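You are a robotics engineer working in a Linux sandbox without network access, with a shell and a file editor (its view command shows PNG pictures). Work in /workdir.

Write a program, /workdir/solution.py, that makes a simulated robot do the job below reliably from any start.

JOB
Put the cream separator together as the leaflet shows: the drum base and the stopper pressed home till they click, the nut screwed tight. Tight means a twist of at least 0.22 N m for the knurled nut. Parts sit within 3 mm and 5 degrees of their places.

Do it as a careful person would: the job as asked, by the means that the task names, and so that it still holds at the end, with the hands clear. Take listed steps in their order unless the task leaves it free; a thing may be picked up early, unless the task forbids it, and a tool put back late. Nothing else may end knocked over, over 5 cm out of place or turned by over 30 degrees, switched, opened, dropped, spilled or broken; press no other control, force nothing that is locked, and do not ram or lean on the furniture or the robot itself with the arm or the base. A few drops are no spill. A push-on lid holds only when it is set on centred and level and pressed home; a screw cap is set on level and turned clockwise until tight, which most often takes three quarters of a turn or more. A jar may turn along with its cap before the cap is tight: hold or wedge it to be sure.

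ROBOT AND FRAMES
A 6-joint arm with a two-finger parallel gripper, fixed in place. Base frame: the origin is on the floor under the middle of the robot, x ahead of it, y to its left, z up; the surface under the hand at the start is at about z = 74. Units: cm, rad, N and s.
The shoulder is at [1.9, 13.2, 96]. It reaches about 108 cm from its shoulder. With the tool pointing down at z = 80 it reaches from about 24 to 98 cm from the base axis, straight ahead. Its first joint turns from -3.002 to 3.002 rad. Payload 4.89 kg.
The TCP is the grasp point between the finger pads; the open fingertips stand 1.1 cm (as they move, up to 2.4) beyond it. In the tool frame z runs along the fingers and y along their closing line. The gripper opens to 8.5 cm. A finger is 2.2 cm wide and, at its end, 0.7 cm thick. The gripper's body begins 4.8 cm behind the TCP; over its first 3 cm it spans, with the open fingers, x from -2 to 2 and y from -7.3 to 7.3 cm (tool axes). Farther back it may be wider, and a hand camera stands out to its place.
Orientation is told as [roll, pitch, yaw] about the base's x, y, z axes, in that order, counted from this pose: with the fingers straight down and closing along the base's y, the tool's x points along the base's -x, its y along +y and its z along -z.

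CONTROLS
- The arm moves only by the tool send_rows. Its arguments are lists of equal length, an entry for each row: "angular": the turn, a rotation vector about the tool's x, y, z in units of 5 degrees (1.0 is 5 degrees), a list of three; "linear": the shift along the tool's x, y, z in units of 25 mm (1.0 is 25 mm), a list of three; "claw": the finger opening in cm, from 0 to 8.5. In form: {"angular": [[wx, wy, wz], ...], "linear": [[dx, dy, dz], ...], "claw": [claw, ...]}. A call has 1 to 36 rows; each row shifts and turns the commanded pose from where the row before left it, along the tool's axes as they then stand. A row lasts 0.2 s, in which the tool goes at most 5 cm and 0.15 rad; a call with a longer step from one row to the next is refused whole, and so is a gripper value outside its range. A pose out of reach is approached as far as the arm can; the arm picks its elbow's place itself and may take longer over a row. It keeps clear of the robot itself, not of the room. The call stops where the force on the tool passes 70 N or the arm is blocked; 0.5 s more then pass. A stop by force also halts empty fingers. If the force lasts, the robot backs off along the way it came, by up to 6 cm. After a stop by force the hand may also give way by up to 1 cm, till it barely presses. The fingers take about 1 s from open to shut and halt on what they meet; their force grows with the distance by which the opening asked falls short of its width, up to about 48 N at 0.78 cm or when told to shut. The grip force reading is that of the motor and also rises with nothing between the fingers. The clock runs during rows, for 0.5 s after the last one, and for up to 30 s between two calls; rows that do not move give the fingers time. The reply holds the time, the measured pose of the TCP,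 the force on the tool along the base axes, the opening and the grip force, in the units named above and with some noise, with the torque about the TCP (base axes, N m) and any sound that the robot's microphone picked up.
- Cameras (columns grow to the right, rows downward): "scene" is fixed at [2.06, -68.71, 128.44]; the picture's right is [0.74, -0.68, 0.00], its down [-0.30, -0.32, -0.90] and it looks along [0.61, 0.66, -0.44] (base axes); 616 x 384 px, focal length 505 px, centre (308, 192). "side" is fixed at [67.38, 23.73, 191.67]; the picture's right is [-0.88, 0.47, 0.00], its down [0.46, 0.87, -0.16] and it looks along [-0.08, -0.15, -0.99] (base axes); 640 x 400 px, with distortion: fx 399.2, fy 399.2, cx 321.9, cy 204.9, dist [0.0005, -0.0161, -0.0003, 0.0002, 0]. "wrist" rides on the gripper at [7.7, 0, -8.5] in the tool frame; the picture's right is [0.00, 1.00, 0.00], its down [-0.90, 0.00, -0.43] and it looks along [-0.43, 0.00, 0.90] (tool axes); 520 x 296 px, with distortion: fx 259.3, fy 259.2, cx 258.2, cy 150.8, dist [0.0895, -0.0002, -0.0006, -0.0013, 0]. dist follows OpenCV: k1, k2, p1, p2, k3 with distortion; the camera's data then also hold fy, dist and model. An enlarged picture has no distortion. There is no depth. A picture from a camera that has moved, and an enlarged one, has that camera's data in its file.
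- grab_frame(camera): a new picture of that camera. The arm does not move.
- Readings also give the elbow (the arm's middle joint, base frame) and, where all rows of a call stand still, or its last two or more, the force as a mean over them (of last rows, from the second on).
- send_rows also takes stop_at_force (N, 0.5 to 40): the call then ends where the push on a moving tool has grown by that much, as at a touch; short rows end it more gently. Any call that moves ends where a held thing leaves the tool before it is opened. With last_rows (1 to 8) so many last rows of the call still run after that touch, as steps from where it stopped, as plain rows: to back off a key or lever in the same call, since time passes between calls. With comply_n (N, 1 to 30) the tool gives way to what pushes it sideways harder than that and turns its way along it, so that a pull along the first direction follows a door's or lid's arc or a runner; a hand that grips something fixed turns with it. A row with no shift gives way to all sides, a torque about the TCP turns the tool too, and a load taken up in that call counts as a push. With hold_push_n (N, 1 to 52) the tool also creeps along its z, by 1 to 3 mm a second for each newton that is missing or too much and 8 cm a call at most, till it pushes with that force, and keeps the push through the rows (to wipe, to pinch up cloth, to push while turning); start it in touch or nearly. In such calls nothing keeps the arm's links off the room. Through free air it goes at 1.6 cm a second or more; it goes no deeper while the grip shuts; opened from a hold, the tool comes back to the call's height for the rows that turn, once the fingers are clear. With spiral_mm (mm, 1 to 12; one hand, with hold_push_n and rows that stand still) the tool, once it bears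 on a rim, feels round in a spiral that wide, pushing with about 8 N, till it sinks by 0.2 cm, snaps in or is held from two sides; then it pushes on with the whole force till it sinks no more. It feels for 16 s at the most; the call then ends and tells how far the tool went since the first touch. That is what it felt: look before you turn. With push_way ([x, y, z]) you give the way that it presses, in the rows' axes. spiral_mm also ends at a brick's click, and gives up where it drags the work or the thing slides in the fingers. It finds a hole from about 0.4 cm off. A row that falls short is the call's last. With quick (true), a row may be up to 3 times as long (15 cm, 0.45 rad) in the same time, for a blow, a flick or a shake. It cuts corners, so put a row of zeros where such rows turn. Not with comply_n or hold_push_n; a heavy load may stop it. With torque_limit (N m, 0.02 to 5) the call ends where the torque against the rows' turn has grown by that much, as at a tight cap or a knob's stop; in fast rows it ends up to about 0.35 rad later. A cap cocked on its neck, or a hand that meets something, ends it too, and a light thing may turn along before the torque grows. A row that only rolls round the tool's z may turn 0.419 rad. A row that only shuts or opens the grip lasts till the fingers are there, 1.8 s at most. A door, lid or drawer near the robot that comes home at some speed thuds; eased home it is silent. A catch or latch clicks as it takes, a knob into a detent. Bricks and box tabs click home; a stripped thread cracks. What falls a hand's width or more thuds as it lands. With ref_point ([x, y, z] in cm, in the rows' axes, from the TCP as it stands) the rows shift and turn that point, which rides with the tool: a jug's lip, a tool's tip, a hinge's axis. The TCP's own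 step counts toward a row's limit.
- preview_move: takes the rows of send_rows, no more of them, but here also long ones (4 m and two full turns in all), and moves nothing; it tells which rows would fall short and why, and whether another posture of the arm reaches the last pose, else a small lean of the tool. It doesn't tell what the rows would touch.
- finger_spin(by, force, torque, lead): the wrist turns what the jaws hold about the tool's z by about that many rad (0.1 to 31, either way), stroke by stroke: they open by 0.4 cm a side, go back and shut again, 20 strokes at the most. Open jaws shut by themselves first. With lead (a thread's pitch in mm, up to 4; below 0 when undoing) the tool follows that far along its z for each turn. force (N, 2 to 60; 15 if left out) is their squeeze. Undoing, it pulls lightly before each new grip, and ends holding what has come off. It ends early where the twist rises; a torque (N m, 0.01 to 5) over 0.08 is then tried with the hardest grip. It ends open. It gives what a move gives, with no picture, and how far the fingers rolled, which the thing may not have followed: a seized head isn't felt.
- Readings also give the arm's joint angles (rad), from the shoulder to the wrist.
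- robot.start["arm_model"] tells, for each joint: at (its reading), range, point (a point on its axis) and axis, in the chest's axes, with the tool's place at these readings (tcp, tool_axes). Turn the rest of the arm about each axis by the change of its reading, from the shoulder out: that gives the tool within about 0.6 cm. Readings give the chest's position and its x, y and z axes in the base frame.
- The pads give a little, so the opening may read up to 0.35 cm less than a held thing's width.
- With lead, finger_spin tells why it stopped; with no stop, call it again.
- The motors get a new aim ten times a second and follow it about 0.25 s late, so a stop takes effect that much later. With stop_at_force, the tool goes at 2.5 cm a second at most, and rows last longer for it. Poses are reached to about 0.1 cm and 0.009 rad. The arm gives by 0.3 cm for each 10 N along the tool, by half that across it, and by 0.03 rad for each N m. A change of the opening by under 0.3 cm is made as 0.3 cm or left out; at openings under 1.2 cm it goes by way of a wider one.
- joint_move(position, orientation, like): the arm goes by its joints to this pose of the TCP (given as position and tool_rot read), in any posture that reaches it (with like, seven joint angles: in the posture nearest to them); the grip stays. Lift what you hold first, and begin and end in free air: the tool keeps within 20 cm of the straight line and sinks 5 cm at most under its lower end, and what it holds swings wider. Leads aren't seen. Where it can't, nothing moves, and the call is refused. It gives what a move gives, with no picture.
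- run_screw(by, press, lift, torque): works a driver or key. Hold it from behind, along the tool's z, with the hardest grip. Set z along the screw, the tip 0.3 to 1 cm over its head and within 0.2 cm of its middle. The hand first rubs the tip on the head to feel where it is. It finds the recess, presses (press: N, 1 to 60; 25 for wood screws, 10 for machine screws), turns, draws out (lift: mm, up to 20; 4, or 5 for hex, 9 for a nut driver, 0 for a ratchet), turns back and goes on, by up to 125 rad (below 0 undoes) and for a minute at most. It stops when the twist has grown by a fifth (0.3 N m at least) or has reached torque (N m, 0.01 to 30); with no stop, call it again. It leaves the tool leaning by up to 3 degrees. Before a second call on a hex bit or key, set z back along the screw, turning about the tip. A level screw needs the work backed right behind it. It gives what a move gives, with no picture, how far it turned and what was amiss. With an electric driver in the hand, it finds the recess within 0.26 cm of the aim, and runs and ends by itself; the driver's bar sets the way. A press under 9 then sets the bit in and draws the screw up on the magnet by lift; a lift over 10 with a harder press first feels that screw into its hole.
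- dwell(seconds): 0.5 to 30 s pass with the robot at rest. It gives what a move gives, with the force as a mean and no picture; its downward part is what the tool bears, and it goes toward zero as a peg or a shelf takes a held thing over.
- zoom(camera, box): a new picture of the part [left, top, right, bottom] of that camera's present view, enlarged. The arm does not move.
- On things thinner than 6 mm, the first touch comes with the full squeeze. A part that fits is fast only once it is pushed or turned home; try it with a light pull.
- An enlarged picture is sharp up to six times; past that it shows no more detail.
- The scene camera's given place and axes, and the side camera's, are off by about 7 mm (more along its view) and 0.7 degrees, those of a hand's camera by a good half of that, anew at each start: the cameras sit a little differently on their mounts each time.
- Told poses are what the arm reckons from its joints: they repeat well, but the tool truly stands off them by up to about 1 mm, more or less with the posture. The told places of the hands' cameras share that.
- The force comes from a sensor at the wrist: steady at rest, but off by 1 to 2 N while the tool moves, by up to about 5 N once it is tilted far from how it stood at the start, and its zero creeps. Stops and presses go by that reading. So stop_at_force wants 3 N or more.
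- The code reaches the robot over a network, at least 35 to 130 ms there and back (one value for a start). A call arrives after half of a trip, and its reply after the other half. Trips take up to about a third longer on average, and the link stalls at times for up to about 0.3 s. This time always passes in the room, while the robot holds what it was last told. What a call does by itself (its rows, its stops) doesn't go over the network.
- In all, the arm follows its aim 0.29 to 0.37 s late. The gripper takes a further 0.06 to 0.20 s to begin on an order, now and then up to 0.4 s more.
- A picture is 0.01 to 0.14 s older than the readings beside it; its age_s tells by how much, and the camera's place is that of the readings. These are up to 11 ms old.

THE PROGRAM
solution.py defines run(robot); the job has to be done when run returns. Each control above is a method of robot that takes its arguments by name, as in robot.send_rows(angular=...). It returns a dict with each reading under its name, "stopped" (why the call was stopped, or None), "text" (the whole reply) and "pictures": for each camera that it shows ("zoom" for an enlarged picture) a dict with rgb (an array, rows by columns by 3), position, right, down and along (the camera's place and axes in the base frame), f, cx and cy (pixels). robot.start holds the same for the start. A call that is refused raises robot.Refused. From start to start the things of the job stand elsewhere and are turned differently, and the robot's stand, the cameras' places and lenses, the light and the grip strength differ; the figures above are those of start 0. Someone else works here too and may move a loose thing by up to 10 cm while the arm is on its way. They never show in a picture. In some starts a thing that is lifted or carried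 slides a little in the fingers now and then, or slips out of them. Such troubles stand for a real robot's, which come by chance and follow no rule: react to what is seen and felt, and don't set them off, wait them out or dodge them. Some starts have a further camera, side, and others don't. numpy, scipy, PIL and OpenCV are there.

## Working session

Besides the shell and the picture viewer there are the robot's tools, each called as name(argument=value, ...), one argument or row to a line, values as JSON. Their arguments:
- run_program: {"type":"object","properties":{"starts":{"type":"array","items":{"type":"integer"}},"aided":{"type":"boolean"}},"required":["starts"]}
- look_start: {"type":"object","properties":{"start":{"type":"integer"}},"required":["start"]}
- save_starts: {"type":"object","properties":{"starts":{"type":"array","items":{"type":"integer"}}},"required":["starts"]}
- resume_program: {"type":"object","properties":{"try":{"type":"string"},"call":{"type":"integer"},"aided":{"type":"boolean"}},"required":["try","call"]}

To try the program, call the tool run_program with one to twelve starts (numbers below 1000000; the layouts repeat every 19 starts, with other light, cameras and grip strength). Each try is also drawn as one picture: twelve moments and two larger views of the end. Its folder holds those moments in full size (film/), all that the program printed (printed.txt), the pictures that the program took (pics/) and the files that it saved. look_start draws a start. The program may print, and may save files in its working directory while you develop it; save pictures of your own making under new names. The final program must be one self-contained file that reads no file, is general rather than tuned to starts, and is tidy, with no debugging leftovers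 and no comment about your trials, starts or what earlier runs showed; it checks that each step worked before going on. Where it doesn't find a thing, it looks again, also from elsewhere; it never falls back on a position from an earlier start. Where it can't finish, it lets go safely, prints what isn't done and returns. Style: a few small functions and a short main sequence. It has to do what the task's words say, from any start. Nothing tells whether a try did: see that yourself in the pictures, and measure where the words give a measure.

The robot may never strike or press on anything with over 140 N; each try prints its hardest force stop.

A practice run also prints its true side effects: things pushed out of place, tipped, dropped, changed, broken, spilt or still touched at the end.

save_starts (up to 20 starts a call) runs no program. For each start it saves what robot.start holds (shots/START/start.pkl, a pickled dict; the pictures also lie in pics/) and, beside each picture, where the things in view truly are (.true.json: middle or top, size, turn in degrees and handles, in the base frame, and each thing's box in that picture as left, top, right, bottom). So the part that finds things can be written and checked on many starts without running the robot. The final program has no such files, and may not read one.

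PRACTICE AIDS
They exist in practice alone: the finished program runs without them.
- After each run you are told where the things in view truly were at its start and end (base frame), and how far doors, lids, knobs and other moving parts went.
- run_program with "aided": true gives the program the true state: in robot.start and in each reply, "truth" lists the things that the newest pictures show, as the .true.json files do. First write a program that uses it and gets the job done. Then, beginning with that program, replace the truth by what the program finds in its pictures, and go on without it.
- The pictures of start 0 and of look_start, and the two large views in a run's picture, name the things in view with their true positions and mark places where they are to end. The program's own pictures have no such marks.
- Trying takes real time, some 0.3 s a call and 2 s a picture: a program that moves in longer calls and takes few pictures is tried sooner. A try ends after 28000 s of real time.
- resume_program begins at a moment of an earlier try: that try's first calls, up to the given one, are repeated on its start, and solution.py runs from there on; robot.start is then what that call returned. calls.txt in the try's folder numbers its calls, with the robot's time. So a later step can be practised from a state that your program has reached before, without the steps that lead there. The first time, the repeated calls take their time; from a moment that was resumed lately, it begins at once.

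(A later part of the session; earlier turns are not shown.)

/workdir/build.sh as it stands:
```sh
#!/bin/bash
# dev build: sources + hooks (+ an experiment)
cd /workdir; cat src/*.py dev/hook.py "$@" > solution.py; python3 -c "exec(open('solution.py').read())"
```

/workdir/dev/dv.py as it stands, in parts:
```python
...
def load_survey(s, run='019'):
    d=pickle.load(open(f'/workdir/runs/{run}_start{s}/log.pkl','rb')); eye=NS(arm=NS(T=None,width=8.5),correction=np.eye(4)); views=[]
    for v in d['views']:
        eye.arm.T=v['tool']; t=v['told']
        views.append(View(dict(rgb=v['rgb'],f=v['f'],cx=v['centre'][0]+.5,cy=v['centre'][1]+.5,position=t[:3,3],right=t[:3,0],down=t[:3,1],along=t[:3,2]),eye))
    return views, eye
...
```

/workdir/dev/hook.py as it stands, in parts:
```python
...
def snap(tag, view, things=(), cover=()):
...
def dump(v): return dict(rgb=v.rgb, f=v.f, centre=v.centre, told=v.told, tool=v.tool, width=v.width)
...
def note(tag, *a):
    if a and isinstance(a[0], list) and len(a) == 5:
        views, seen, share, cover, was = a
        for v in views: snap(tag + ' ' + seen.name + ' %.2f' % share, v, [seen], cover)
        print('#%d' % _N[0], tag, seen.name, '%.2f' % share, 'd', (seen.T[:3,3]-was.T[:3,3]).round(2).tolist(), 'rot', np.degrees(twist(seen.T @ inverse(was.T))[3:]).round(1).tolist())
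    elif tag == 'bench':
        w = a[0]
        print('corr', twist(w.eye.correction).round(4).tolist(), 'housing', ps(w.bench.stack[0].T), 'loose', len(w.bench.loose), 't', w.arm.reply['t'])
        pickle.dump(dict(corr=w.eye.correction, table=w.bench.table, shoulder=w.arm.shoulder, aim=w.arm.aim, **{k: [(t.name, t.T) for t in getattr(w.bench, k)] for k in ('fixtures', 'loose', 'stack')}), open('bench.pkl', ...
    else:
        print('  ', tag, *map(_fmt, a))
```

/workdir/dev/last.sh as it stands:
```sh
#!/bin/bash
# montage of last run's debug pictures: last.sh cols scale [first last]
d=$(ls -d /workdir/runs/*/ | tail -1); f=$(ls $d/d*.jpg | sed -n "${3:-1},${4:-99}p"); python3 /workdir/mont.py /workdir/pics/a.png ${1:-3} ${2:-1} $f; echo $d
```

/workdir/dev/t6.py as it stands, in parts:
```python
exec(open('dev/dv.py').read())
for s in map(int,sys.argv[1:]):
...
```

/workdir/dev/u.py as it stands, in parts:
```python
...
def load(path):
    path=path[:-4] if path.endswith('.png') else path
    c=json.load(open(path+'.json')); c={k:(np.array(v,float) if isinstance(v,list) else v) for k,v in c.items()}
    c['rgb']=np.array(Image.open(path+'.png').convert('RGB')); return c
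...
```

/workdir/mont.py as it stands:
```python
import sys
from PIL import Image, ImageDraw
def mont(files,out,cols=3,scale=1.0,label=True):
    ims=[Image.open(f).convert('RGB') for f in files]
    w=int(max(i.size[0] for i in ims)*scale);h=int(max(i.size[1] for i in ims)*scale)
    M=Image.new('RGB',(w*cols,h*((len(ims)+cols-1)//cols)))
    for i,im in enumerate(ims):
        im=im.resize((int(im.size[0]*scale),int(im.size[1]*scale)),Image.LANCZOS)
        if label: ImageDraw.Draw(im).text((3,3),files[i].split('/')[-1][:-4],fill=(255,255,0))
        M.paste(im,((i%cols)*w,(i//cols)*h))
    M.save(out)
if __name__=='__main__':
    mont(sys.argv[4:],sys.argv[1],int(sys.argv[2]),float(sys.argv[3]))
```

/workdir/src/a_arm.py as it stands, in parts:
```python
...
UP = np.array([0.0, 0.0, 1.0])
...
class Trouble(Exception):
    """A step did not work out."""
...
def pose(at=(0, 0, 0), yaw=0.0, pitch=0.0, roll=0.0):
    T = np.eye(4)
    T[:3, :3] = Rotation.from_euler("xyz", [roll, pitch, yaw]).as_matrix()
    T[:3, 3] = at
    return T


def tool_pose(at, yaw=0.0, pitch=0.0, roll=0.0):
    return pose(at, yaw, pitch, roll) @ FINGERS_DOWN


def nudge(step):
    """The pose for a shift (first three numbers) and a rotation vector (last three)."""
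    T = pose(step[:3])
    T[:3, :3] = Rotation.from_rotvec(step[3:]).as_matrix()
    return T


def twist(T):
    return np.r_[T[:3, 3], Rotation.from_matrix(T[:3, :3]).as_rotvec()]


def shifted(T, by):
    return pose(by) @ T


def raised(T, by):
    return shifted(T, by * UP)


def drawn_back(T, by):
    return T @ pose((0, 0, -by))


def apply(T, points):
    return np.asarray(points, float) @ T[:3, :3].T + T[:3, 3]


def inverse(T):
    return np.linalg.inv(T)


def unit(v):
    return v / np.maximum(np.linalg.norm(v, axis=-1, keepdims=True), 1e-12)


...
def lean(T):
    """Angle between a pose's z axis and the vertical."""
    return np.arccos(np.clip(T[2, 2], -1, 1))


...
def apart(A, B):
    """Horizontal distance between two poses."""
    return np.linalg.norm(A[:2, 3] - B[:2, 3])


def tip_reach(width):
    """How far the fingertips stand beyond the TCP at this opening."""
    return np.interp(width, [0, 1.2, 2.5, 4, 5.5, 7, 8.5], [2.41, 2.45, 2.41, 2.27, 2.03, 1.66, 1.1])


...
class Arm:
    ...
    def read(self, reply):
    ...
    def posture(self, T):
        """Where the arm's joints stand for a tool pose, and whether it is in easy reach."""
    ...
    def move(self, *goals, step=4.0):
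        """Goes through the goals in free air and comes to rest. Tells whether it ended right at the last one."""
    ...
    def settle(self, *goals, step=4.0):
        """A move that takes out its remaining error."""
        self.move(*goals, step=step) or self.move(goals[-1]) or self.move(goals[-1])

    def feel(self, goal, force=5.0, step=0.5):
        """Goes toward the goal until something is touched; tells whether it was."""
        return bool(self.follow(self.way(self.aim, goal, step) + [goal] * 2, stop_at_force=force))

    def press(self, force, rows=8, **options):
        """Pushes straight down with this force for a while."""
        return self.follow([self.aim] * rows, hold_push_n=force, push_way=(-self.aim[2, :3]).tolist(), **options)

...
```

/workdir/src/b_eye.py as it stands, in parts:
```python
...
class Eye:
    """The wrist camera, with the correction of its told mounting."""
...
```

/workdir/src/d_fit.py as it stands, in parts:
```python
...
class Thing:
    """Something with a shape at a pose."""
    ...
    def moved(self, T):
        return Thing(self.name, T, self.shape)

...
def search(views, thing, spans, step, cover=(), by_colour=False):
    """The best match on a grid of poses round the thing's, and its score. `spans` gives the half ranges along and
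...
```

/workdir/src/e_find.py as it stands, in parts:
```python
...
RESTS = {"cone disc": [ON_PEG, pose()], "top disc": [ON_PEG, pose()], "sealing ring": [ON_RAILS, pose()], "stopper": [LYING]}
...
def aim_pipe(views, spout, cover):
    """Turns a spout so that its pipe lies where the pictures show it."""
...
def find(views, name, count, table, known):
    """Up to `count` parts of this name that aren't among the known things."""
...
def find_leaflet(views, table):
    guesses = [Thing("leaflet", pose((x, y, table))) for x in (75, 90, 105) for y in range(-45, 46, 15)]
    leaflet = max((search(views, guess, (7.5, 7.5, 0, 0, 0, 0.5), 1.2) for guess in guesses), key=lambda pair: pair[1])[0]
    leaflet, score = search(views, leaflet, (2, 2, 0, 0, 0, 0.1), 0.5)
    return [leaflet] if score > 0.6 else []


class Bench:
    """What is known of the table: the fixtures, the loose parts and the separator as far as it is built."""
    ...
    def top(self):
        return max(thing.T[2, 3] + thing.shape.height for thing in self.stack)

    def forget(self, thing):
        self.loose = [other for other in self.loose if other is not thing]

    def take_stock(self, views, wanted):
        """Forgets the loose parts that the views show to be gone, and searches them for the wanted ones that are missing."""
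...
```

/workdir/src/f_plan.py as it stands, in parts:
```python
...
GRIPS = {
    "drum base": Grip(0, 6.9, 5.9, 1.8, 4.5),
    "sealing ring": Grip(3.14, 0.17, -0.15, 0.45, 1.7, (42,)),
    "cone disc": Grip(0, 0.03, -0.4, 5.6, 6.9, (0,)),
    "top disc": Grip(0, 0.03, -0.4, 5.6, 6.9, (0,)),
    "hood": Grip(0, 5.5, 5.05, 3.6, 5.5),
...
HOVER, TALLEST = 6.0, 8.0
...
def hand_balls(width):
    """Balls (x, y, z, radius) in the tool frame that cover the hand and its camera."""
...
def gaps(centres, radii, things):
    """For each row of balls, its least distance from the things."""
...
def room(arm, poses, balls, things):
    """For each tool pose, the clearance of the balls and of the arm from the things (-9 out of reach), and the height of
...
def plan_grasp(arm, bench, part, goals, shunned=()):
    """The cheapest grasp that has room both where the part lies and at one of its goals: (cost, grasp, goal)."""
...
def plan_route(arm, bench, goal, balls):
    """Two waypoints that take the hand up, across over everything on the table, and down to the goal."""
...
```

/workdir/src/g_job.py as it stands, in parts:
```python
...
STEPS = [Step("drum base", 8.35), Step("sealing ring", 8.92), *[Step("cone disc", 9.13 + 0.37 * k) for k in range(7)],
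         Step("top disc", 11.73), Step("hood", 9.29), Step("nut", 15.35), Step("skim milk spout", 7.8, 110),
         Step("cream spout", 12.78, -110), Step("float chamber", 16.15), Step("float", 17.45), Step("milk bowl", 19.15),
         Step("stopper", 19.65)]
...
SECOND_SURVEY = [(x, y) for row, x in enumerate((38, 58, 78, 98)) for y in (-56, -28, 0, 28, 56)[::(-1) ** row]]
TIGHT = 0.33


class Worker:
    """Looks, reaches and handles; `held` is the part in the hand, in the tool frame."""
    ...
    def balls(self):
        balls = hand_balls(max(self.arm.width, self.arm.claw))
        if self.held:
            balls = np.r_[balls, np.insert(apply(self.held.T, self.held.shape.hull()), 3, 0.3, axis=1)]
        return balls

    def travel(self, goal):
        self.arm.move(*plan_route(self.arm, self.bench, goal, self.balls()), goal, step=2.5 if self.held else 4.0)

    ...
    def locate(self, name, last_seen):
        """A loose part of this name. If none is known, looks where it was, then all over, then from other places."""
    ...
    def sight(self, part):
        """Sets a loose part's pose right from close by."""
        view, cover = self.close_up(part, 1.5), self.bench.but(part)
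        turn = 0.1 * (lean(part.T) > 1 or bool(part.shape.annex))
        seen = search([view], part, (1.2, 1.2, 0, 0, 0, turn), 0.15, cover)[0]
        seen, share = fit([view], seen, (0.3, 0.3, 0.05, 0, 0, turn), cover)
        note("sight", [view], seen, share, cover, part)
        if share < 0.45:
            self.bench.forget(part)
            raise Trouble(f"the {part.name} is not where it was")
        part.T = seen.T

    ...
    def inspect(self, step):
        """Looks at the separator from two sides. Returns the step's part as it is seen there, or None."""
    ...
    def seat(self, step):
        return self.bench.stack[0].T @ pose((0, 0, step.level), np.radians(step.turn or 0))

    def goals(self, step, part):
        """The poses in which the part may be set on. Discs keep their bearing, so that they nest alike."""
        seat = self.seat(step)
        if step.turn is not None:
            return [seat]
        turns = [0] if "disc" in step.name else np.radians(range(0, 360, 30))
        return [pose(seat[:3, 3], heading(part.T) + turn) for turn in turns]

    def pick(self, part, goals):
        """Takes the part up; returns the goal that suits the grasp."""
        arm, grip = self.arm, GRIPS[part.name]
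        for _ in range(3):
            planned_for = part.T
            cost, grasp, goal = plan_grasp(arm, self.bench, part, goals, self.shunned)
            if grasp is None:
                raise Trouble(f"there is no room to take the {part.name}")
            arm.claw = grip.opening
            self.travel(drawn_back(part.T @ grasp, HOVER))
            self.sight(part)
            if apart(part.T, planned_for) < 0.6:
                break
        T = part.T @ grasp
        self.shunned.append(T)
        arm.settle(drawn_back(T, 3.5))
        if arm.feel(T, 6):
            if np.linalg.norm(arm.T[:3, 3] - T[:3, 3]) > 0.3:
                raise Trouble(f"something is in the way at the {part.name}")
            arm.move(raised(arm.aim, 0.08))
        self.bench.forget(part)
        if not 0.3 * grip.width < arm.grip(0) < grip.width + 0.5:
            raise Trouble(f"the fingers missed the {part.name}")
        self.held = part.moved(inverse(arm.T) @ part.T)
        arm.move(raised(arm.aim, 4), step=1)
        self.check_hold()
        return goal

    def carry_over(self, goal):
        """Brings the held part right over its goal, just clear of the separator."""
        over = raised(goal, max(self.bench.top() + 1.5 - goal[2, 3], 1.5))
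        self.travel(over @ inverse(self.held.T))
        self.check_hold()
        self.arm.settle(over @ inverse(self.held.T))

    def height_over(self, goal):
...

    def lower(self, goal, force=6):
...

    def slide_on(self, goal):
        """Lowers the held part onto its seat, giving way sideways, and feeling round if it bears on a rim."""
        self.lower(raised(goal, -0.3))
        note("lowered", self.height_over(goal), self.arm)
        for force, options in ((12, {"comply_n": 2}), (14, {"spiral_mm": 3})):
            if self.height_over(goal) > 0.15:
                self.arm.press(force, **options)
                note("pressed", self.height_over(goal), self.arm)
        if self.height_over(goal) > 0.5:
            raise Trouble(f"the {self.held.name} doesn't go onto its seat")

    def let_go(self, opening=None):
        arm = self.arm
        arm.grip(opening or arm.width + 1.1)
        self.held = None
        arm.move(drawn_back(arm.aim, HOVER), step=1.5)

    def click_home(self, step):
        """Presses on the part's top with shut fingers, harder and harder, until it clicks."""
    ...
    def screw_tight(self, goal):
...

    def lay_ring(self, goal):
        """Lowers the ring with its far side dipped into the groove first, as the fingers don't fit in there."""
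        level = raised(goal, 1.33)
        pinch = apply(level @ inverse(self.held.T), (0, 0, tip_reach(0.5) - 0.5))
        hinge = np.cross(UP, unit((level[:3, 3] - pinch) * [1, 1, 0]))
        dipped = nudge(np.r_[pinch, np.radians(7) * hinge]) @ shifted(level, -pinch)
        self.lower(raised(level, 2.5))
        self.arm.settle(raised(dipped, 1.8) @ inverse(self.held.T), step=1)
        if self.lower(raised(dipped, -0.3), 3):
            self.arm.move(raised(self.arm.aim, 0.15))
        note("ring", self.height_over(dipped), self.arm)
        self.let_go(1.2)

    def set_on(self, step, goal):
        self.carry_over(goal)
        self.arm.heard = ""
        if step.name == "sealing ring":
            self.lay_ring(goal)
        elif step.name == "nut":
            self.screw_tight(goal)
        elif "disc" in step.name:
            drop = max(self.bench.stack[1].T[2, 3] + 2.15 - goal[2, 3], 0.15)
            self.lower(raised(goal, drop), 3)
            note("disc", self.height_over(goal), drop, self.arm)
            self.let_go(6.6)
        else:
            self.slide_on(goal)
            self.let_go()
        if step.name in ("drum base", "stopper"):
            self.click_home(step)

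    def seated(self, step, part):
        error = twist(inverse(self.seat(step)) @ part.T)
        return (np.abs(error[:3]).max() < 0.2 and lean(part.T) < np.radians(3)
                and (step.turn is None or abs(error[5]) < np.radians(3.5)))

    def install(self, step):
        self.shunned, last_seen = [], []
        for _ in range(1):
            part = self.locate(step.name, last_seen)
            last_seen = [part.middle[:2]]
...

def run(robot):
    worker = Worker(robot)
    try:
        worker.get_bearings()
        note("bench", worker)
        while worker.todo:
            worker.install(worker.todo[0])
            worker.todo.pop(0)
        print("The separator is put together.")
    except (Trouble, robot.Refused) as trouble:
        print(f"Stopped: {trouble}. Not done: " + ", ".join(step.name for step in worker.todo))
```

run_program(
  starts=[0],
)

```text
start 0: the program ran to its end; ended at 494 s after 238 calls; force stops 0; side effects: none; picture: runs/022_start0/film.png
truly, at the start (base frame, cm): sealing ring middle [59.7, 40.6, 75.9], turned -94.0 degrees; cone disc middle [40.4, 47.1, 77.1], turned -91.0 degrees; cone disc middle [40.2, 38.6, 77.1], turned -91.0 degrees; cone disc middle [40.0, 30.1, 77.1], turned -91.0 degrees; cone disc middle [39.9, 21.6, 77.1], turned -91.0 degrees; cone disc middle [48.9, 46.9, 77.1], turned -91.0 degrees; cone disc middle [48.7, 38.4, 77.1], turned -91.0 degrees; cone disc middle [48.5, 29.9, 77.1], turned -91.0 degrees; top disc middle [48.4, 21.4, 77.5], turned -91.0 degrees; drum hood middle [69.4, 23.4, 77.0], turned -169.0 degrees; skim milk spout middle [43.9, -10.1, 76.9], turned 91.0 degrees; cream spout middle [49.0, -28.0, 76.1], turned 180.0 degrees; float chamber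 middle [68.1, -1.3, 75.9], turned -83.0 degrees; yellow float middle [67.5, 15.0, 74.8], turned 91.0 degrees; milk bowl middle [76.3, -30.3, 77.5], turned -106.0 degrees; drum base middle [58.7, 15.6, 77.9], turned 100.0 degrees
truly, at the end (base frame, cm): sealing ring middle [54.1, 4.9, 83.1], turned -103.0 degrees; cone disc middle [54.1, 5.0, 86.4], turned -84.0 degrees; cone disc middle [54.0, 5.0, 85.6], turned -84.0 degrees; cone disc middle [54.0, 5.0, 84.9], turned -84.0 degrees; cone disc middle [54.0, 5.0, 84.1], turned -84.0 degrees; cone disc middle [54.0, 5.0, 86.0], turned -85.0 degrees; cone disc middle [54.0, 5.0, 85.2], turned -88.0 degrees; cone disc middle [54.0, 5.0, 84.5], turned -81.0 degrees; top disc middle [54.1, 5.0, 87.1], turned -83.0 degrees; drum hood middle [66.1, 31.2, 77.0], turned -166.0 degrees; skim milk spout middle [43.9, -10.1, 76.9], turned 91.0 degrees; cream spout middle [49.0, -28.0, 76.1], turned 180.0 degrees; float chamber middle [68.1, -1.3, 75.9], turned -83.0 degrees; yellow float middle [67.5, 15.0, 74.8], turned 91.0 degrees; milk bowl middle [76.3, -30.3, 77.5], turned -106.0 degrees; drum base middle [54.0, 5.0, 86.3], turned 93.0 degrees
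c 0.72 d [-0.02, -0.01, 0.08] rot [0.1, 2.7, -0.0]
   seated cone disc True
#23 sight cone disc 0.70 d [0.01, -0.09, 0.01] rot [-0.0, -0.0, 0.0]
#24 hold cone disc 0.82 d [0.02, -0.03, 0.07] rot [1.3, -1.1, -0.0]
#25 hold cone disc 0.79 d [0.03, 0.05, 0.01] rot [0.0, -0.3, 0.0]
   disc 0.70 0.67 [t316 F[0.3, 0.2, 1.1] w5.52  ]
#27 inspect cone disc 0.78 d [0.03, 0.02, 0.14] rot [2.3, 0.7, -0.0]
   seated cone disc True
#28 sight cone disc 0.73 d [0.07, -0.04, 0.02] rot [0.0, 0.0, 0.0]
#29 hold cone disc 0.82 d [0.09, -0.02, 0.05] rot [1.2, -1.4, 0.0]
#30 hold cone disc 0.78 d [-0.04, 0.02, -0.03] rot [0.2, 0.1, 0.0]
   disc 0.30 0.30 [t348 F[0.0, -0.2, 0.2] w5.64  ]
#32 inspect cone disc 0.81 d [0.03, 0.0, 0.13] rot [2.0, 0.5, 0.0]
   seated cone disc True
#33 sight cone disc 0.73 d [0.07, -0.04, 0.02] rot [0.0, 0.0, -0.0]
#34 hold cone disc 0.85 d [-0.01, 0.01, 0.03] rot [1.4, -0.6, -0.0]
#35 hold cone disc 0.73 d [-0.0, 0.01, -0.01] rot [-0.2, 0.2, 0.0]
   disc 3.64 0.15 [t378 F[-0.4, -0.2, 0.0] w5.64 stopped in row 9: the force on the tool changed by as much as was aske ]
#37 inspect cone disc 0.78 d [0.0, -0.01, 0.17] rot [0.2, 0.5, -0.0]
   seated cone disc True
#38 sight cone disc 0.73 d [0.07, -0.02, 0.03] rot [-0.0, 0.0, -0.0]
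#39 hold cone disc 0.77 d [0.02, -0.01, 0.05] rot [1.2, -1.2, -0.0]
#40 hold cone disc 0.78 d [-0.02, 0.0, 0.01] rot [-0.1, -0.3, 0.0]
   disc 0.36 0.15 [t411 F[0.3, 0.3, 0.2] w5.56 stopped in row 16: the force on the tool changed by as much as was ask ]
#42 inspect cone disc 0.76 d [-0.01, -0.03, 0.11] rot [-0.2, 1.8, 0.0]
   seated cone disc True
#43 sight cone disc 0.68 d [0.08, -0.08, 0.01] rot [0.0, 0.0, -0.0]
#44 hold cone disc 0.80 d [-0.05, 0.01, 0.04] rot [1.7, -0.6, -0.0]
#45 hold cone disc 0.76 d [0.02, -0.03, 0.08] rot [-0.7, 0.0, -0.0]
   disc 0.24 0.15 [t444 F[0.2, -0.3, 0.3] w5.56  ]
#47 inspect cone disc 0.84 d [0.02, -0.03, 0.08] rot [-0.7, 1.1, -0.0]
   seated cone disc True
#48 sight top disc 0.78 d [0.01, -0.04, 0.03] rot [-0.0, -0.0, -0.0]
#49 hold top disc 0.75 d [-0.03, -0.03, 0.09] rot [0.8, -0.3, -0.0]
#50 hold top disc 0.74 d [0.01, -0.02, 0.04] rot [-0.1, 0.1, 0.0]
   disc 0.20 0.15 [t474 F[-0.3, -0.1, 0.7] w5.56  ]
#52 inspect top disc 0.74 d [0.04, -0.06, 0.07] rot [-0.8, 0.6, 0.0]
   seated top disc True
#53 sight hood 0.85 d [-0.02, -0.08, 0.04] rot [0.0, -0.0, -0.0]
Stopped: the fingers missed the hood. Not done: hood, nut, skim milk spout, cream spout, float chamber, float, milk bowl, stopper
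```

```bash
cd /workdir; head -32 runs/022_start0/printed.txt | cut -c1-170; dev/last.sh 3 1.2 33 38
```

```text
   calibrate 12 [-0.2064, 0.3383, -0.4973, 0.0011, -0.0029, -0.0012, 0.3253, -0.3869, 0.396] 0.04
   calibrate 12 [0.0025, 0.0023, -0.0004, 0.0001, -0.0, -0.0, -0.0, -0.0002, -0.0013] 0.04
   calibrate 12 [0.0, 0.0002, -0.0002, 0.0, -0.0, 0.0, 0.0, 0.0, -0.0001] 0.04
corr [-0.2039, 0.3409, -0.4979, 0.0011, -0.003, -0.0012] housing [54.01, 5.0, 74.03, 0.02, -0.02, -0.05] loose 18 t 99.6
#1 sight drum base 0.88 d [-0.03, -0.12, -0.06] rot [0.0, -0.0, 0.0]
#2 hold drum base 0.85 d [-0.02, 0.03, -0.08] rot [0.3, 0.0, -0.0]
#3 hold drum base 0.79 d [-0.02, 0.01, 0.03] rot [0.0, 0.0, -0.0]
   lowered 0.17 [t148 F[0.1, -0.2, 1.4] w1.80 stopped in row 9: the force on the tool changed by as much as was aske ]
   pressed 0.16 [t151 F[-1.0, -0.2, 10.4] w1.80  ]
   pressed 0.15 [t168 F[-2.9, -7.2, 6.3] w1.76  ['the tool went since the first touch: [0.06, 0.28, -0.03]']]
   click 15 0.06 [t179 F[-2.7, 0.2, 15.9] w0.00  ]
   click 25 0.02 [t182 F[-1.8, 0.4, 24.6] w0.00  ]
   click 35 -0.05 [t184 F[-7.7, 1.4, 35.8] w0.00  ['heard: snap']]
#5 inspect drum base 0.88 d [-0.0, 0.0, 0.04] rot [0.1, -0.1, 0.0]
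   seated drum base True
#6 sight sealing ring 0.85 d [0.12, -0.07, 0.04] rot [-0.0, 0.0, -0.0]
#7 hold sealing ring 0.92 d [-0.07, 0.34, -0.05] rot [0.6, 0.7, -0.0]
#8 hold sealing ring 0.92 d [0.03, 0.05, 0.08] rot [-0.4, -0.3, -0.0]
   ring -0.07 [t220 F[-1.4, -1.2, -0.6] w0.40  ]
#10 inspect sealing ring 0.37 d [0.1, -0.02, -0.02] rot [-1.3, 3.4, 0.0]
#12 inspect sealing ring 0.74 d [0.14, -0.03, 0.46] rot [-2.5, -7.1, 0.2]
   seated sealing ring False
#13 sight cone disc 0.69 d [0.01, -0.05, 0.02] rot [0.0, -0.0, -0.0]
#14 hold cone disc 0.79 d [-0.08, 0.04, 0.03] rot [1.6, -0.1, -0.0]
#15 hold cone disc 0.76 d [0.0, -0.04, 0.03] rot [-0.1, 0.2, 0.0]
   disc 5.14 1.41 [t253 F[-0.3, -0.3, 0.0] w5.64 stopped in row 10: the force on the tool changed by as much as was ask ]
#17 inspect cone disc 0.62 d [-0.04, -0.01, 0.1] rot [0.9, 2.3, -0.0]
   seated cone disc True
#18 sight cone disc 0.74 d [-0.04, -0.07, 0.01] rot [0.0, -0.0, 0.0]
#19 hold cone disc 0.74 d [-0.03, 0.01, 0.04] rot [1.6, -0.6, -0.0]
#20 hold cone disc 0.75 d [0.0, 0.01, -0.02] rot [-0.0, 0.3, 0.0]
   disc 1.02 1.04 [t285 F[-0.4, -0.2, 0.8] w5.64  ]
/workdir/runs/022_start0/
```

View /workdir/pics/a.png

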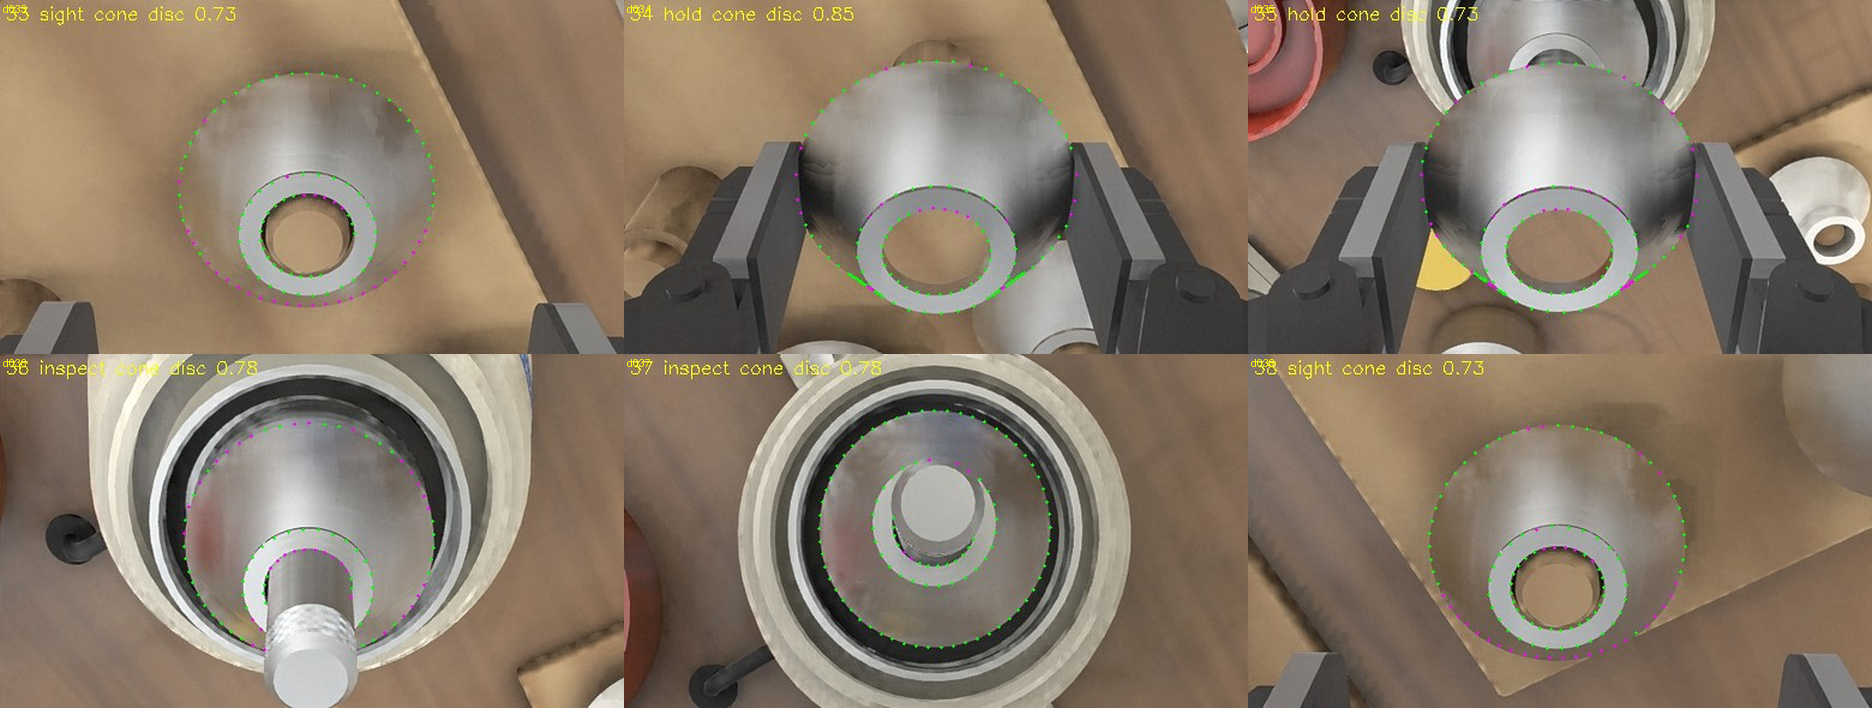

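```bash
cd /workdir; dev/last.sh 3 1.2 6 12
```

```text
/workdir/runs/022_start0/
```

View /workdir/pics/a.png

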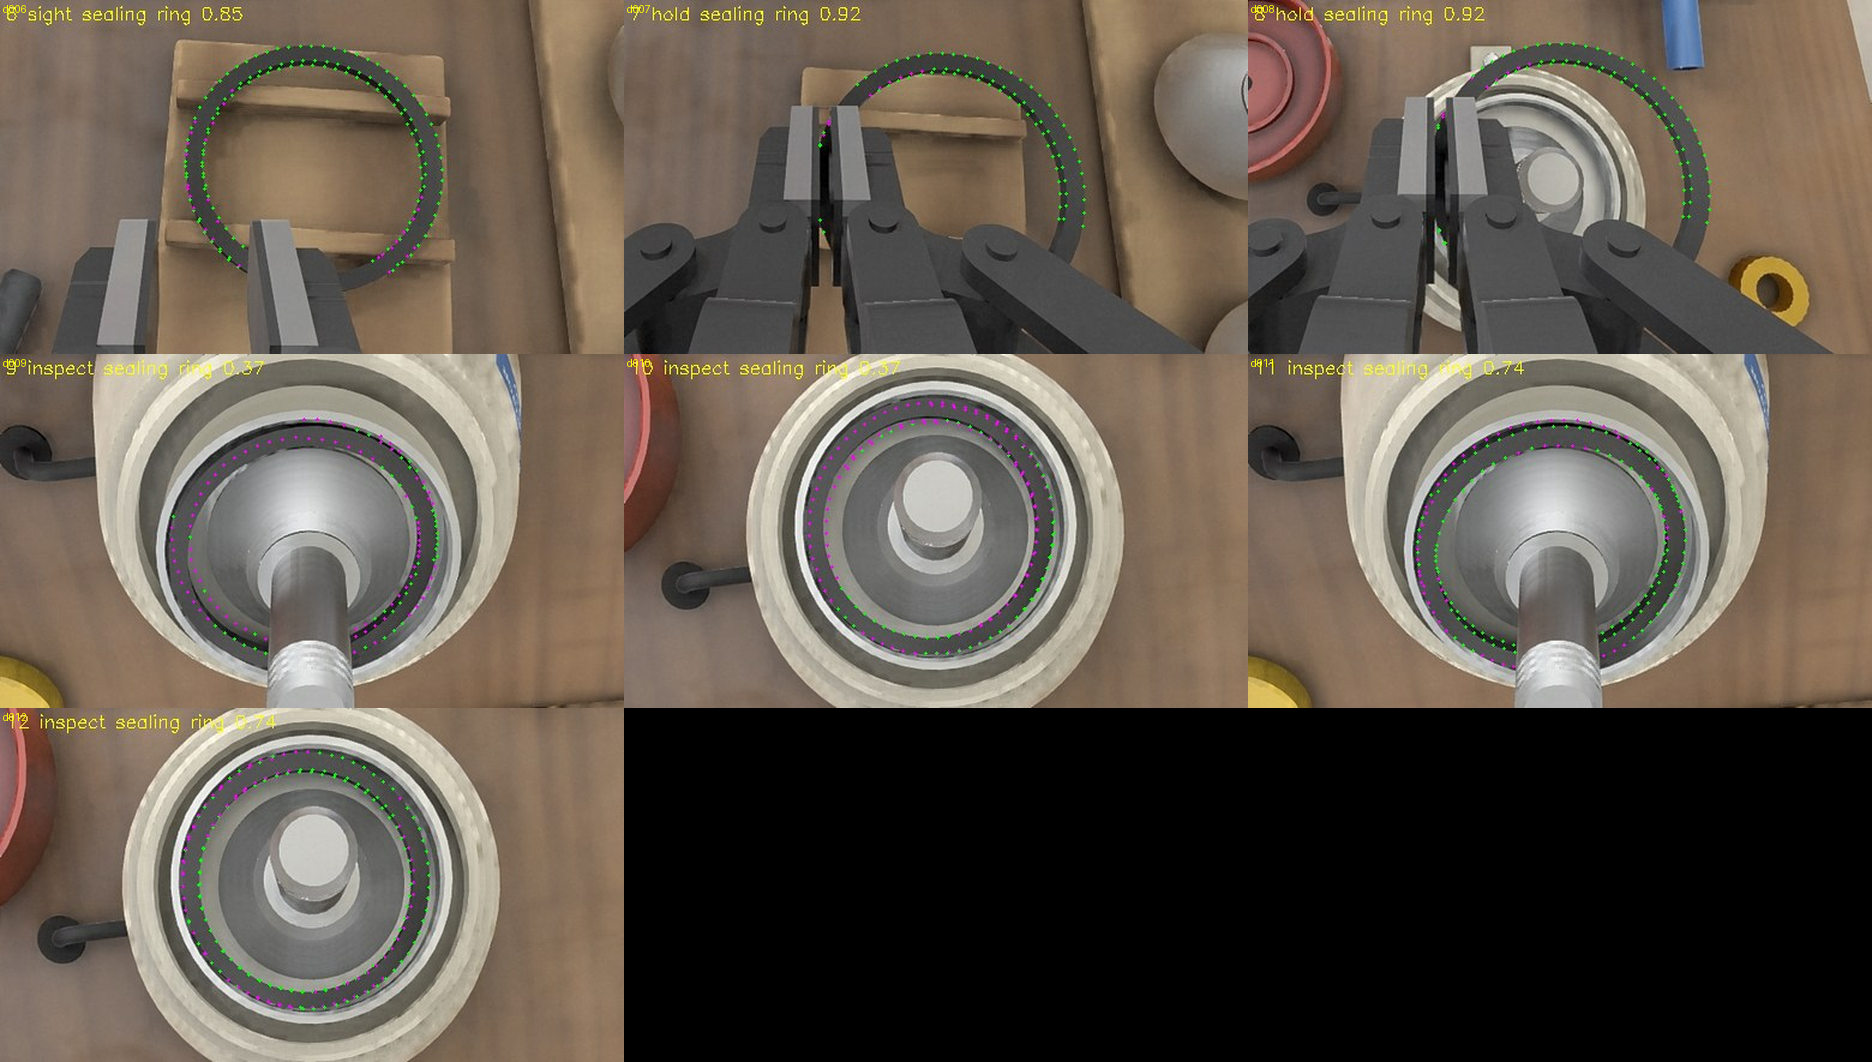

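```bash
cd /workdir; df -h /workdir | tail -1; du -sh runs; python3 - <<'E'
p='src/g_job.py'; s=open(p).read()
a=s.index('    def slide_on('); b=s.index('    def let_go(')
s=s[:a]+'''    def slide_on(self, goal, slack, force=12):
        """Lowers the held part to within `slack` of the goal, giving way sideways and feeling round if it bears on a rim."""
        arm = self.arm
        self.lower(goal)
        note("lowered", self.height_over(goal), arm)
        for options in ({"comply_n": 2}, {"spiral_mm": 3}):
            if self.height_over(goal) > slack:
                arm.press(force, 6, **options)
                note("pressed", self.height_over(goal), arm)
            if self.height_over(goal) > slack:
                arm.feel(raised(arm.aim, -self.height_over(goal)), 6)
                note("on", self.height_over(goal), arm)
        if self.height_over(goal) > slack + 0.3:
            raise Trouble(f"the {self.held.name} doesn't go onto its seat")

'''+s[b:]
a=s.index('    def lay_ring('); b=s.index('def run(robot)')
s=s[:a]+'''    def lay_ring(self, goal):
        """Lowers the ring with its far side dipped into the groove first, as the fingers don't fit in there."""
        level = raised(goal, 1.33)
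        pinch = apply(level @ inverse(self.held.T), (0, 0, tip_reach(0.5) - 0.5))
        across = unit((level[:3, 3] - pinch) * [1, 1, 0])
        dipped = nudge(np.r_[pinch + 0.08 * across, np.radians(7) * np.cross(UP, across)]) @ shifted(level, -pinch)
        self.lower(raised(level, 2.5))
        self.arm.settle(raised(dipped, 1.8) @ inverse(self.held.T), step=1)
        if self.lower(raised(dipped, -0.3), 3):
            self.arm.move(raised(self.arm.aim, 0.15))
        note("ring", self.height_over(dipped), self.arm)
        self.let_go(1.2)

    def tamp_ring(self, seat, seen):
        """Presses the high side of a cocked ring into the groove with the corner of one finger."""
        arm, high = self.arm, np.arctan2(-seen.T[1, 2], -seen.T[0, 2])
        poses = [pose(seat[:3, 3], high - side * np.pi / 2) @ tool_pose((0, side * 4.3, 0.45), 0, np.radians(42)) @ pose((1.1, 0, -tip_reach(1.8)))
                 for side in (-1, 1)]
        T = max(poses, key=lambda T: room(arm, [raised(T, 3), drawn_back(T, HOVER)], hand_balls(1.8), self.bench.things)[0].min())
        arm.claw = 1.8
        self.travel(raised(T, 9))
        arm.settle(raised(T, 2.5))
        arm.feel(T, 4)
        note("tamp", arm.T[2, 3] - T[2, 3], arm)
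        arm.move(raised(T, 9))

    def set_on(self, step, goal):
        self.carry_over(goal)
        self.arm.heard = ""
        if step.name == "sealing ring":
            self.lay_ring(goal)
        elif step.name == "nut":
            self.screw_tight(goal)
        elif "disc" in step.name:
            self.slide_on(raised(goal, max(self.bench.stack[1].T[2, 3] + 2.15 - goal[2, 3], 0.1)), 0.5, force=6)
            self.let_go(6.6)
        elif step.name in CLICKING:
            self.slide_on(raised(goal, -0.2), 0.6)
            self.let_go()
        else:
            self.slide_on(raised(goal, -0.2), 0.35)
            self.let_go()

    def seated(self, step, part):
        error = twist(inverse(self.seat(step)) @ part.T)
        return (np.abs(error[:3]).max() < 0.22 and lean(part.T) < np.radians(4)
                and (step.turn is None or abs(error[5]) < np.radians(3.5)))

    def put_down(self):
        """Sets the held part down on a free spot of the table."""
        arm, bench, held = self.arm, self.bench, self.held
        arm.move(raised(arm.aim, max(bench.top() + 1.5 - (arm.T @ held.T)[2, 3], 0) * (apart(arm.T @ held.T, bench.stack[0].T) < 3)), step=1)
        spots = np.array([(x, y, bench.table) for x in range(50, 80, 3) for y in range(-40, 41, 3)])
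        free = gaps(spots[:, None] + UP, 0, bench.things) - 0.05 * np.linalg.norm(spots - arm.T[:3, 3], axis=1)
        rest = RESTS.get(held.name, [pose()])[-1]
        poses = [pose(spot, yaw) @ rest @ inverse(held.T) for spot in spots[np.argsort(-free)[:12]] for yaw in np.radians(range(0, 360, 45))]
        T = poses[np.argmax(room(arm, poses, self.balls(), bench.things)[0].clip(None, 4) - [0.3 * abs(arm.posture(T).spin) for T in poses])]
        self.travel(raised(T, 4))
        arm.feel(raised(T, -1), 4)
        self.let_go()

    def recover(self):
        """Frees the hand after something went wrong. Returns where the part should be looked for."""
        arm = self.arm
        arm.rest()
        if self.held and arm.width > 0.3 * GRIPS[self.held.name].width:
            self.put_down()
        else:
            self.held, arm.claw = None, max(arm.claw, arm.width + 1.5 * (arm.claw == 0))
            arm.move(drawn_back(arm.aim, 3), step=1.5)
        return [arm.T[:2, 3]]

    def install(self, step):
        """Puts the step's part in its place and sees that it sits there, with some more attempts if it doesn't."""
        self.shunned, last_seen, on_top = [], [], None
        for _ in range(ATTEMPTS):
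            try:
                if on_top and step.name == "sealing ring" and on_top.T[2, 3] < self.seat(step)[2, 3] + 1.5:
                    self.tamp_ring(self.seat(step), on_top)
                else:
                    part = on_top or self.locate(step.name, last_seen)
                    self.set_on(step, self.pick(part, self.goals(step, part)))
                    if step.name in CLICKING:
                        self.click_home(step)
                last_seen = [self.seat(step)[:2, 3]]
                on_top = self.inspect(step)
                if on_top and self.seated(step, on_top):
                    return self.bench.stack.append(on_top)
                print(f"The {step.name} is not in its place yet.")
            except Trouble as trouble:
                print(f"Going over it again, as {trouble}.")
                note("trouble", self.arm)
                last_seen, on_top = self.recover(), None
        raise Trouble(f"the {step.name} could not be put in place")


'''+s[b:]
s=s.replace("TIGHT = 0.33\n",'CLICKING, TIGHT, ATTEMPTS = ("drum base", "stopper"), 0.33, 5\n')
s=s.replace('''        self.bench.forget(part)
        if not 0.3''','''        if not 0.3''').replace('''        arm.settle(drawn_back(T, 3.5))
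''','''        self.bench.forget(part)
        arm.settle(drawn_back(T, 3.5))
''')
s=s.replace("seen = search([view], part, (1.2, 1.2, 0, 0, 0, turn), 0.15, cover)[0]\n","seen = search([view], part, (1.2, 1.2, 0, 0, 0, turn), 0.15, cover)[0]\n        if part.shape.annex:\n            seen = aim_pipe([view], seen, cover)\n")
open(p,'w').write(s)
p='dev/hook.py'; s=open(p).read()
s=s.replace("        for v in views: snap(","        _LOG.append((tag, seen.name, seen.T, [(v.number, v.tool, v.width) for v in views], [(c.name, c.T) for c in cover], share, views[0].eye.correction if views else None)); pickle.dump(_LOG, open('fits.pkl', 'wb'))\n        for v in views: snap(")
s+='''_LOG, _Z, _zoom = [], [0], Eye.zoom
def _counted(self, box):
    v = _zoom(self, box); v.number = _Z[0]; _Z[0] += 1
    return v
Eye.zoom = _counted
'''
open(p,'w').write(s)
E
./build.sh
```

```text
/dev/vda        252G  2.0G   80G   3% /
409M	runs
```

run_program(
  starts=[0],
)

```text
start 0: the program ran to its end; ended at 545 s after 274 calls; force stops 0; side effects: none; picture: runs/023_start0/film.png
truly, at the start (base frame, cm): sealing ring middle [59.7, 40.6, 75.9], turned -94.0 degrees; cone disc middle [40.4, 47.1, 77.1], turned -91.0 degrees; cone disc middle [40.2, 38.6, 77.1], turned -91.0 degrees; cone disc middle [40.0, 30.1, 77.1], turned -91.0 degrees; cone disc middle [39.9, 21.6, 77.1], turned -91.0 degrees; cone disc middle [48.9, 46.9, 77.1], turned -91.0 degrees; cone disc middle [48.7, 38.4, 77.1], turned -91.0 degrees; cone disc middle [48.5, 29.9, 77.1], turned -91.0 degrees; top disc middle [48.4, 21.4, 77.5], turned -91.0 degrees; drum hood middle [69.4, 23.4, 77.0], turned -169.0 degrees; skim milk spout middle [43.9, -10.1, 76.9], turned 91.0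 degrees; cream spout middle [49.0, -28.0, 76.1], turned 180.0 degrees; float chamber middle [68.1, -1.3, 75.9], turned -83.0 degrees; yellow float middle [67.5, 15.0, 74.8], turned 91.0 degrees; milk bowl middle [76.3, -30.3, 77.5], turned -106.0 degrees; drum base middle [58.7, 15.6, 77.9], turned 100.0 degrees
truly, at the end (base frame, cm): sealing ring middle [54.1, 5.0, 83.1], turned -101.0 degrees; cone disc middle [54.0, 5.0, 86.4], turned -88.0 degrees; cone disc middle [54.0, 5.0, 85.6], turned -91.0 degrees; cone disc middle [54.0, 5.0, 84.9], turned -88.0 degrees; cone disc middle [54.0, 5.0, 84.1], turned -89.0 degrees; cone disc middle [54.0, 5.0, 86.0], turned -82.0 degrees; cone disc middle [54.0, 5.0, 85.2], turned -87.0 degrees; cone disc middle [54.0, 5.0, 84.5], turned -88.0 degrees; top disc middle [54.1, 5.0, 87.1], turned -90.0 degrees; drum hood middle [54.1, 5.0, 86.3], turned -165.0 degrees; skim milk spout middle [43.9, -10.1, 76.9], turned 91.0 degrees; cream spout middle [49.0, -28.0, 76.1], turned 180.0 degrees; float chamber middle [68.1, -1.3, 75.9], turned -83.0 degrees; yellow float middle [67.5, 15.0, 74.8], turned 91.0 degrees; milk bowl middle [76.3, -30.3, 77.5], turned -106.0 degrees; drum base middle [54.0, 5.0, 86.3], turned 99.0 degrees
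d cone disc 0.72 d [0.04, -0.0, -0.01] rot [-0.3, 0.1, -0.0]
   lowered 0.03 [t389 F[-0.1, -0.3, 0.2] w5.64  ]
#38 inspect cone disc 0.60 d [0.0, 0.0, 0.13] rot [-0.0, 0.7, 0.0]
#39 sight cone disc 0.75 d [0.03, -0.03, 0.03] rot [-0.0, -0.0, -0.0]
#40 hold cone disc 0.79 d [-0.04, 0.01, 0.08] rot [1.7, -0.1, -0.0]
#41 hold cone disc 0.77 d [-0.01, -0.02, -0.01] rot [-0.6, 0.0, 0.0]
   lowered 3.16 [t420 F[0.4, 0.0, -0.2] w5.52 stopped in row 10: the force on the tool changed by as much as was ask ]
   pressed 1.99 [t422 F[0.1, -0.2, 0.7] w5.52  ]
   on 0.11 [t424 F[-0.9, -0.4, 4.5] w5.52  ]
#43 inspect cone disc 0.78 d [0.05, 0.02, 0.1] rot [-1.0, -0.1, 0.0]
#44 sight cone disc 0.70 d [0.06, -0.04, 0.02] rot [0.0, 0.0, -0.0]
#45 hold cone disc 0.78 d [0.06, -0.04, 0.06] rot [1.3, -1.2, -0.0]
#46 hold cone disc 0.72 d [-0.01, 0.05, -0.02] rot [-0.2, 0.1, -0.0]
   lowered 0.09 [t458 F[-0.2, -0.2, 0.4] w5.64  ]
#48 inspect cone disc 0.71 d [0.04, 0.02, 0.08] rot [0.8, 0.2, -0.0]
#49 sight top disc 0.75 d [-0.01, -0.08, 0.03] rot [0.0, -0.0, 0.0]
#50 hold top disc 0.76 d [-0.0, 0.0, 0.07] rot [0.6, -0.6, -0.0]
#51 hold top disc 0.81 d [-0.02, -0.02, -0.02] rot [-0.1, 0.1, -0.0]
   lowered 0.08 [t488 F[-0.5, 0.0, 0.4] w5.69  ]
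#53 inspect top disc 0.74 d [0.04, -0.01, 0.05] rot [0.5, 0.8, 0.0]
#54 sight hood 0.87 d [-0.03, -0.07, 0.03] rot [0.0, 0.0, -0.0]
#55 hold hood 0.87 d [-0.03, 0.01, 0.01] rot [-0.0, 0.0, -0.0]
#56 hold hood 0.85 d [0.04, -0.01, 0.0] rot [0.1, -0.1, -0.0]
   lowered 0.60 [t519 F[0.0, 0.1, 0.5] w3.52 stopped in row 19: the force on the tool changed by as much as was ask ]
   pressed 0.45 [t521 F[-2.5, 0.8, 10.2] w3.52  ]
   on 0.33 [t522 F[-0.1, 0.2, -0.7] w3.48 stopped in row 2: the force on the tool changed by as much as was aske ]
#58 inspect hood 0.68 d [0.06, -0.04, -0.01] rot [-0.0, -0.2, -0.0]
Going over it again, as there is no room to take the nut.
   trouble [t531 F[-1.1, -1.0, -0.2] w4.63  ]
Going over it again, as there is no room to take the nut.
   trouble [t534 F[-0.8, -0.6, -0.7] w4.63  ]
Going over it again, as there is no room to take the nut.
   trouble [t537 F[-0.9, -1.0, -0.8] w4.63  ]
Going over it again, as there is no room to take the nut.
   trouble [t539 F[-0.9, -0.8, -0.7] w4.63  ]
Going over it again, as there is no room to take the nut.
   trouble [t542 F[-1.1, -0.4, -0.6] w4.63  ]
Stopped: the nut could not be put in place. Not done: nut, skim milk spout, cream spout, float chamber, float, milk bowl, stopper
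```

```bash
cd /workdir; mkdir -p dev/bench; cat > dev/t7.py <<'E'
exec(open('dev/dv.py').read())
for s in map(int,sys.argv[1:]):
    v,_=load_survey(s); b=Bench(74.); t0=time.time(); b.fixtures=find_leaflet(v,74.); b.stack=find(v,'housing',1,74.,b.fixtures); b.stack[0].T=pose((*b.stack[0].T[:2,3],74))
    b.take_stock(v,[x.name for x in STEPS])
    for t in b.loose:
        rest=min(RESTS.get(t.name,[pose()]),key=lambda r:abs(r[2,3]+74-t.T[2,3])); t.T[2,3]=74+rest[2,3]
    print(s,len(b.loose),[t.name for t in b.fixtures if t.name!='peg'],round(time.time()-t0))
    pickle.dump(dict(table=74.,**{k:[(t.name,t.T) for t in getattr(b,k)] for k in ('fixtures','loose','stack')}),open(f'dev/bench/{s}.pkl','wb'))
E
(python3 dev/t7.py 0 1 2 3 4 > /tmp/o1 2>&1 & python3 dev/t7.py 5 6 8 12 17 > /tmp/o2 2>&1; wait); cat /tmp/o1 /tmp/o2
cat >> dev/dv.py <<'E'
def offline_worker(path):
    st=pickle.load(open('/workdir/shots/0/start.pkl','rb')); w=Worker(NS(start=st)); d=pickle.load(open(path,'rb')); w.bench.table=d['table']
    for k in ('fixtures','loose','stack'): setattr(w.bench,k,[Thing(n,T) for n,T in d[k]])
    return w
E
cat > dev/t8.py <<'E'
exec(open('dev/dv.py').read())
for s in sys.argv[1:]:
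    w=offline_worker(s if '/' in s else f'dev/bench/{s}.pkl'); b=w.bench; out=[]; t0=time.time()
    for step in STEPS:
        part=w.locate(step.name,[]); cost,g,goal=plan_grasp(w.arm,b,part,w.goals(step,part)); tag=''
        if g is not None:
            T=part.T@g; tag='/%d'%np.degrees(np.arccos(-T[2,2])) if T[2,2]>-.999 else ''
            try:
                plan_route(w.arm,b,drawn_back(T,HOVER),hand_balls(GRIPS[step.name].opening)); w.arm.aim=raised(T,4); b.forget(part); w.held=part.moved(inverse(g)); w.arm.width=w.arm.claw=GRIPS[step.name].width
                over=raised(goal,max(b.top()+1.5-goal[2,3],1.5))@g
                plan_route(w.arm,b,over,w.balls()); w.arm.aim=over
            except Trouble as e: tag+=' NOWAY%d'%bool(w.held)
            w.held=None
        b.forget(part); b.stack.append(Thing(step.name,w.seat(step))); w.arm.aim=raised(w.arm.aim,10)
        if cost>1 or tag: out.append('%s %.1f%s'%(step.name.replace('float ch','ch')[:5],cost,tag))
    print(s,'%.0fs'%(time.time()-t0),' | '.join(out))
E
python3 dev/t8.py 0 1 2 3 4 5 6 8 12 17
```

```text
0 18 ['leaflet', 'peg board', 'rack'] 48
1 18 ['leaflet', 'peg board', 'rack'] 51
2 16 ['leaflet', 'peg board', 'rack'] 48
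3 18 ['leaflet', 'peg board', 'rack'] 61
4 18 ['leaflet', 'peg board', 'rack'] 46
5 18 ['leaflet', 'peg board', 'rack'] 51
6 18 ['leaflet', 'peg board', 'rack'] 48
8 18 ['leaflet', 'peg board', 'rack'] 40
12 17 ['leaflet', 'peg board', 'rack'] 48
17 18 ['leaflet', 'peg board', 'rack'] 47
0 7s seali 3.6/41 | cone  2.1 | cone  1.4 | nut inf | stopp inf
1 7s seali 3.6/41 | cone  2.1 | cone  1.4 | float 0.6/11 | stopp infTraceback (most recent call last):
  File "/workdir/dev/t8.py", line 5, in <module>
    part=w.locate(step.name,[]); cost,g,goal=plan_grasp(w.arm,b,part,w.goals(step,part)); tag=''
  File "/workdir/src/g_job.py", line 87, in locate
    self.bench.take_stock(self.survey(spots, slant), [step.name for step in self.todo])
                          ~~~~~~~~~~~^^^^^^^^^^^^^^
  File "/workdir/src/g_job.py", line 48, in survey
    if self.go_to_see(np.array([x, y, self.bench.table]), 56, 0.7 * np.arctan2(y, x - self.arm.shoulder[0]), slants)]
       ~~~~~~~~~~~~~~^^^^^^^^^^^^^^^^^^^^^^^^^^^^^^^^^^^^^^^^^^^^^^^^^^^^^^^^^^^^^^^^^^^^^^^^^^^^^^^^^^^^^^^^^^^^^^^
  File "/workdir/src/g_job.py", line 40, in go_to_see
    self.travel(poses[free[0]])
    ~~~~~~~~~~~^^^^^^^^^^^^^^^^
  File "/workdir/src/g_job.py", line 33, in travel
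    self.arm.move(*plan_route(self.arm, self.bench, goal, self.balls()), goal, step=2.5 if self.held else 4.0)
    ~~~~~~~~~~~~~^^^^^^^^^^^^^^^^^^^^^^^^^^^^^^^^^^^^^^^^^^^^^^^^^^^^^^^^^^^^^^^^^^^^^^^^^^^^^^^^^^^^^^^^^^^^^
  File "/workdir/src/a_arm.py", line 162, in move
    stopped = self.follow(poses[1:] + [goals[-1]])
  File "/workdir/src/a_arm.py", line 148, in follow
    reply = self.read(self.robot.send_rows(
                      ^^^^^^^^^^^^^^^^^^^^
AttributeError: 'types.SimpleNamespace' object has no attribute 'send_rows'
```

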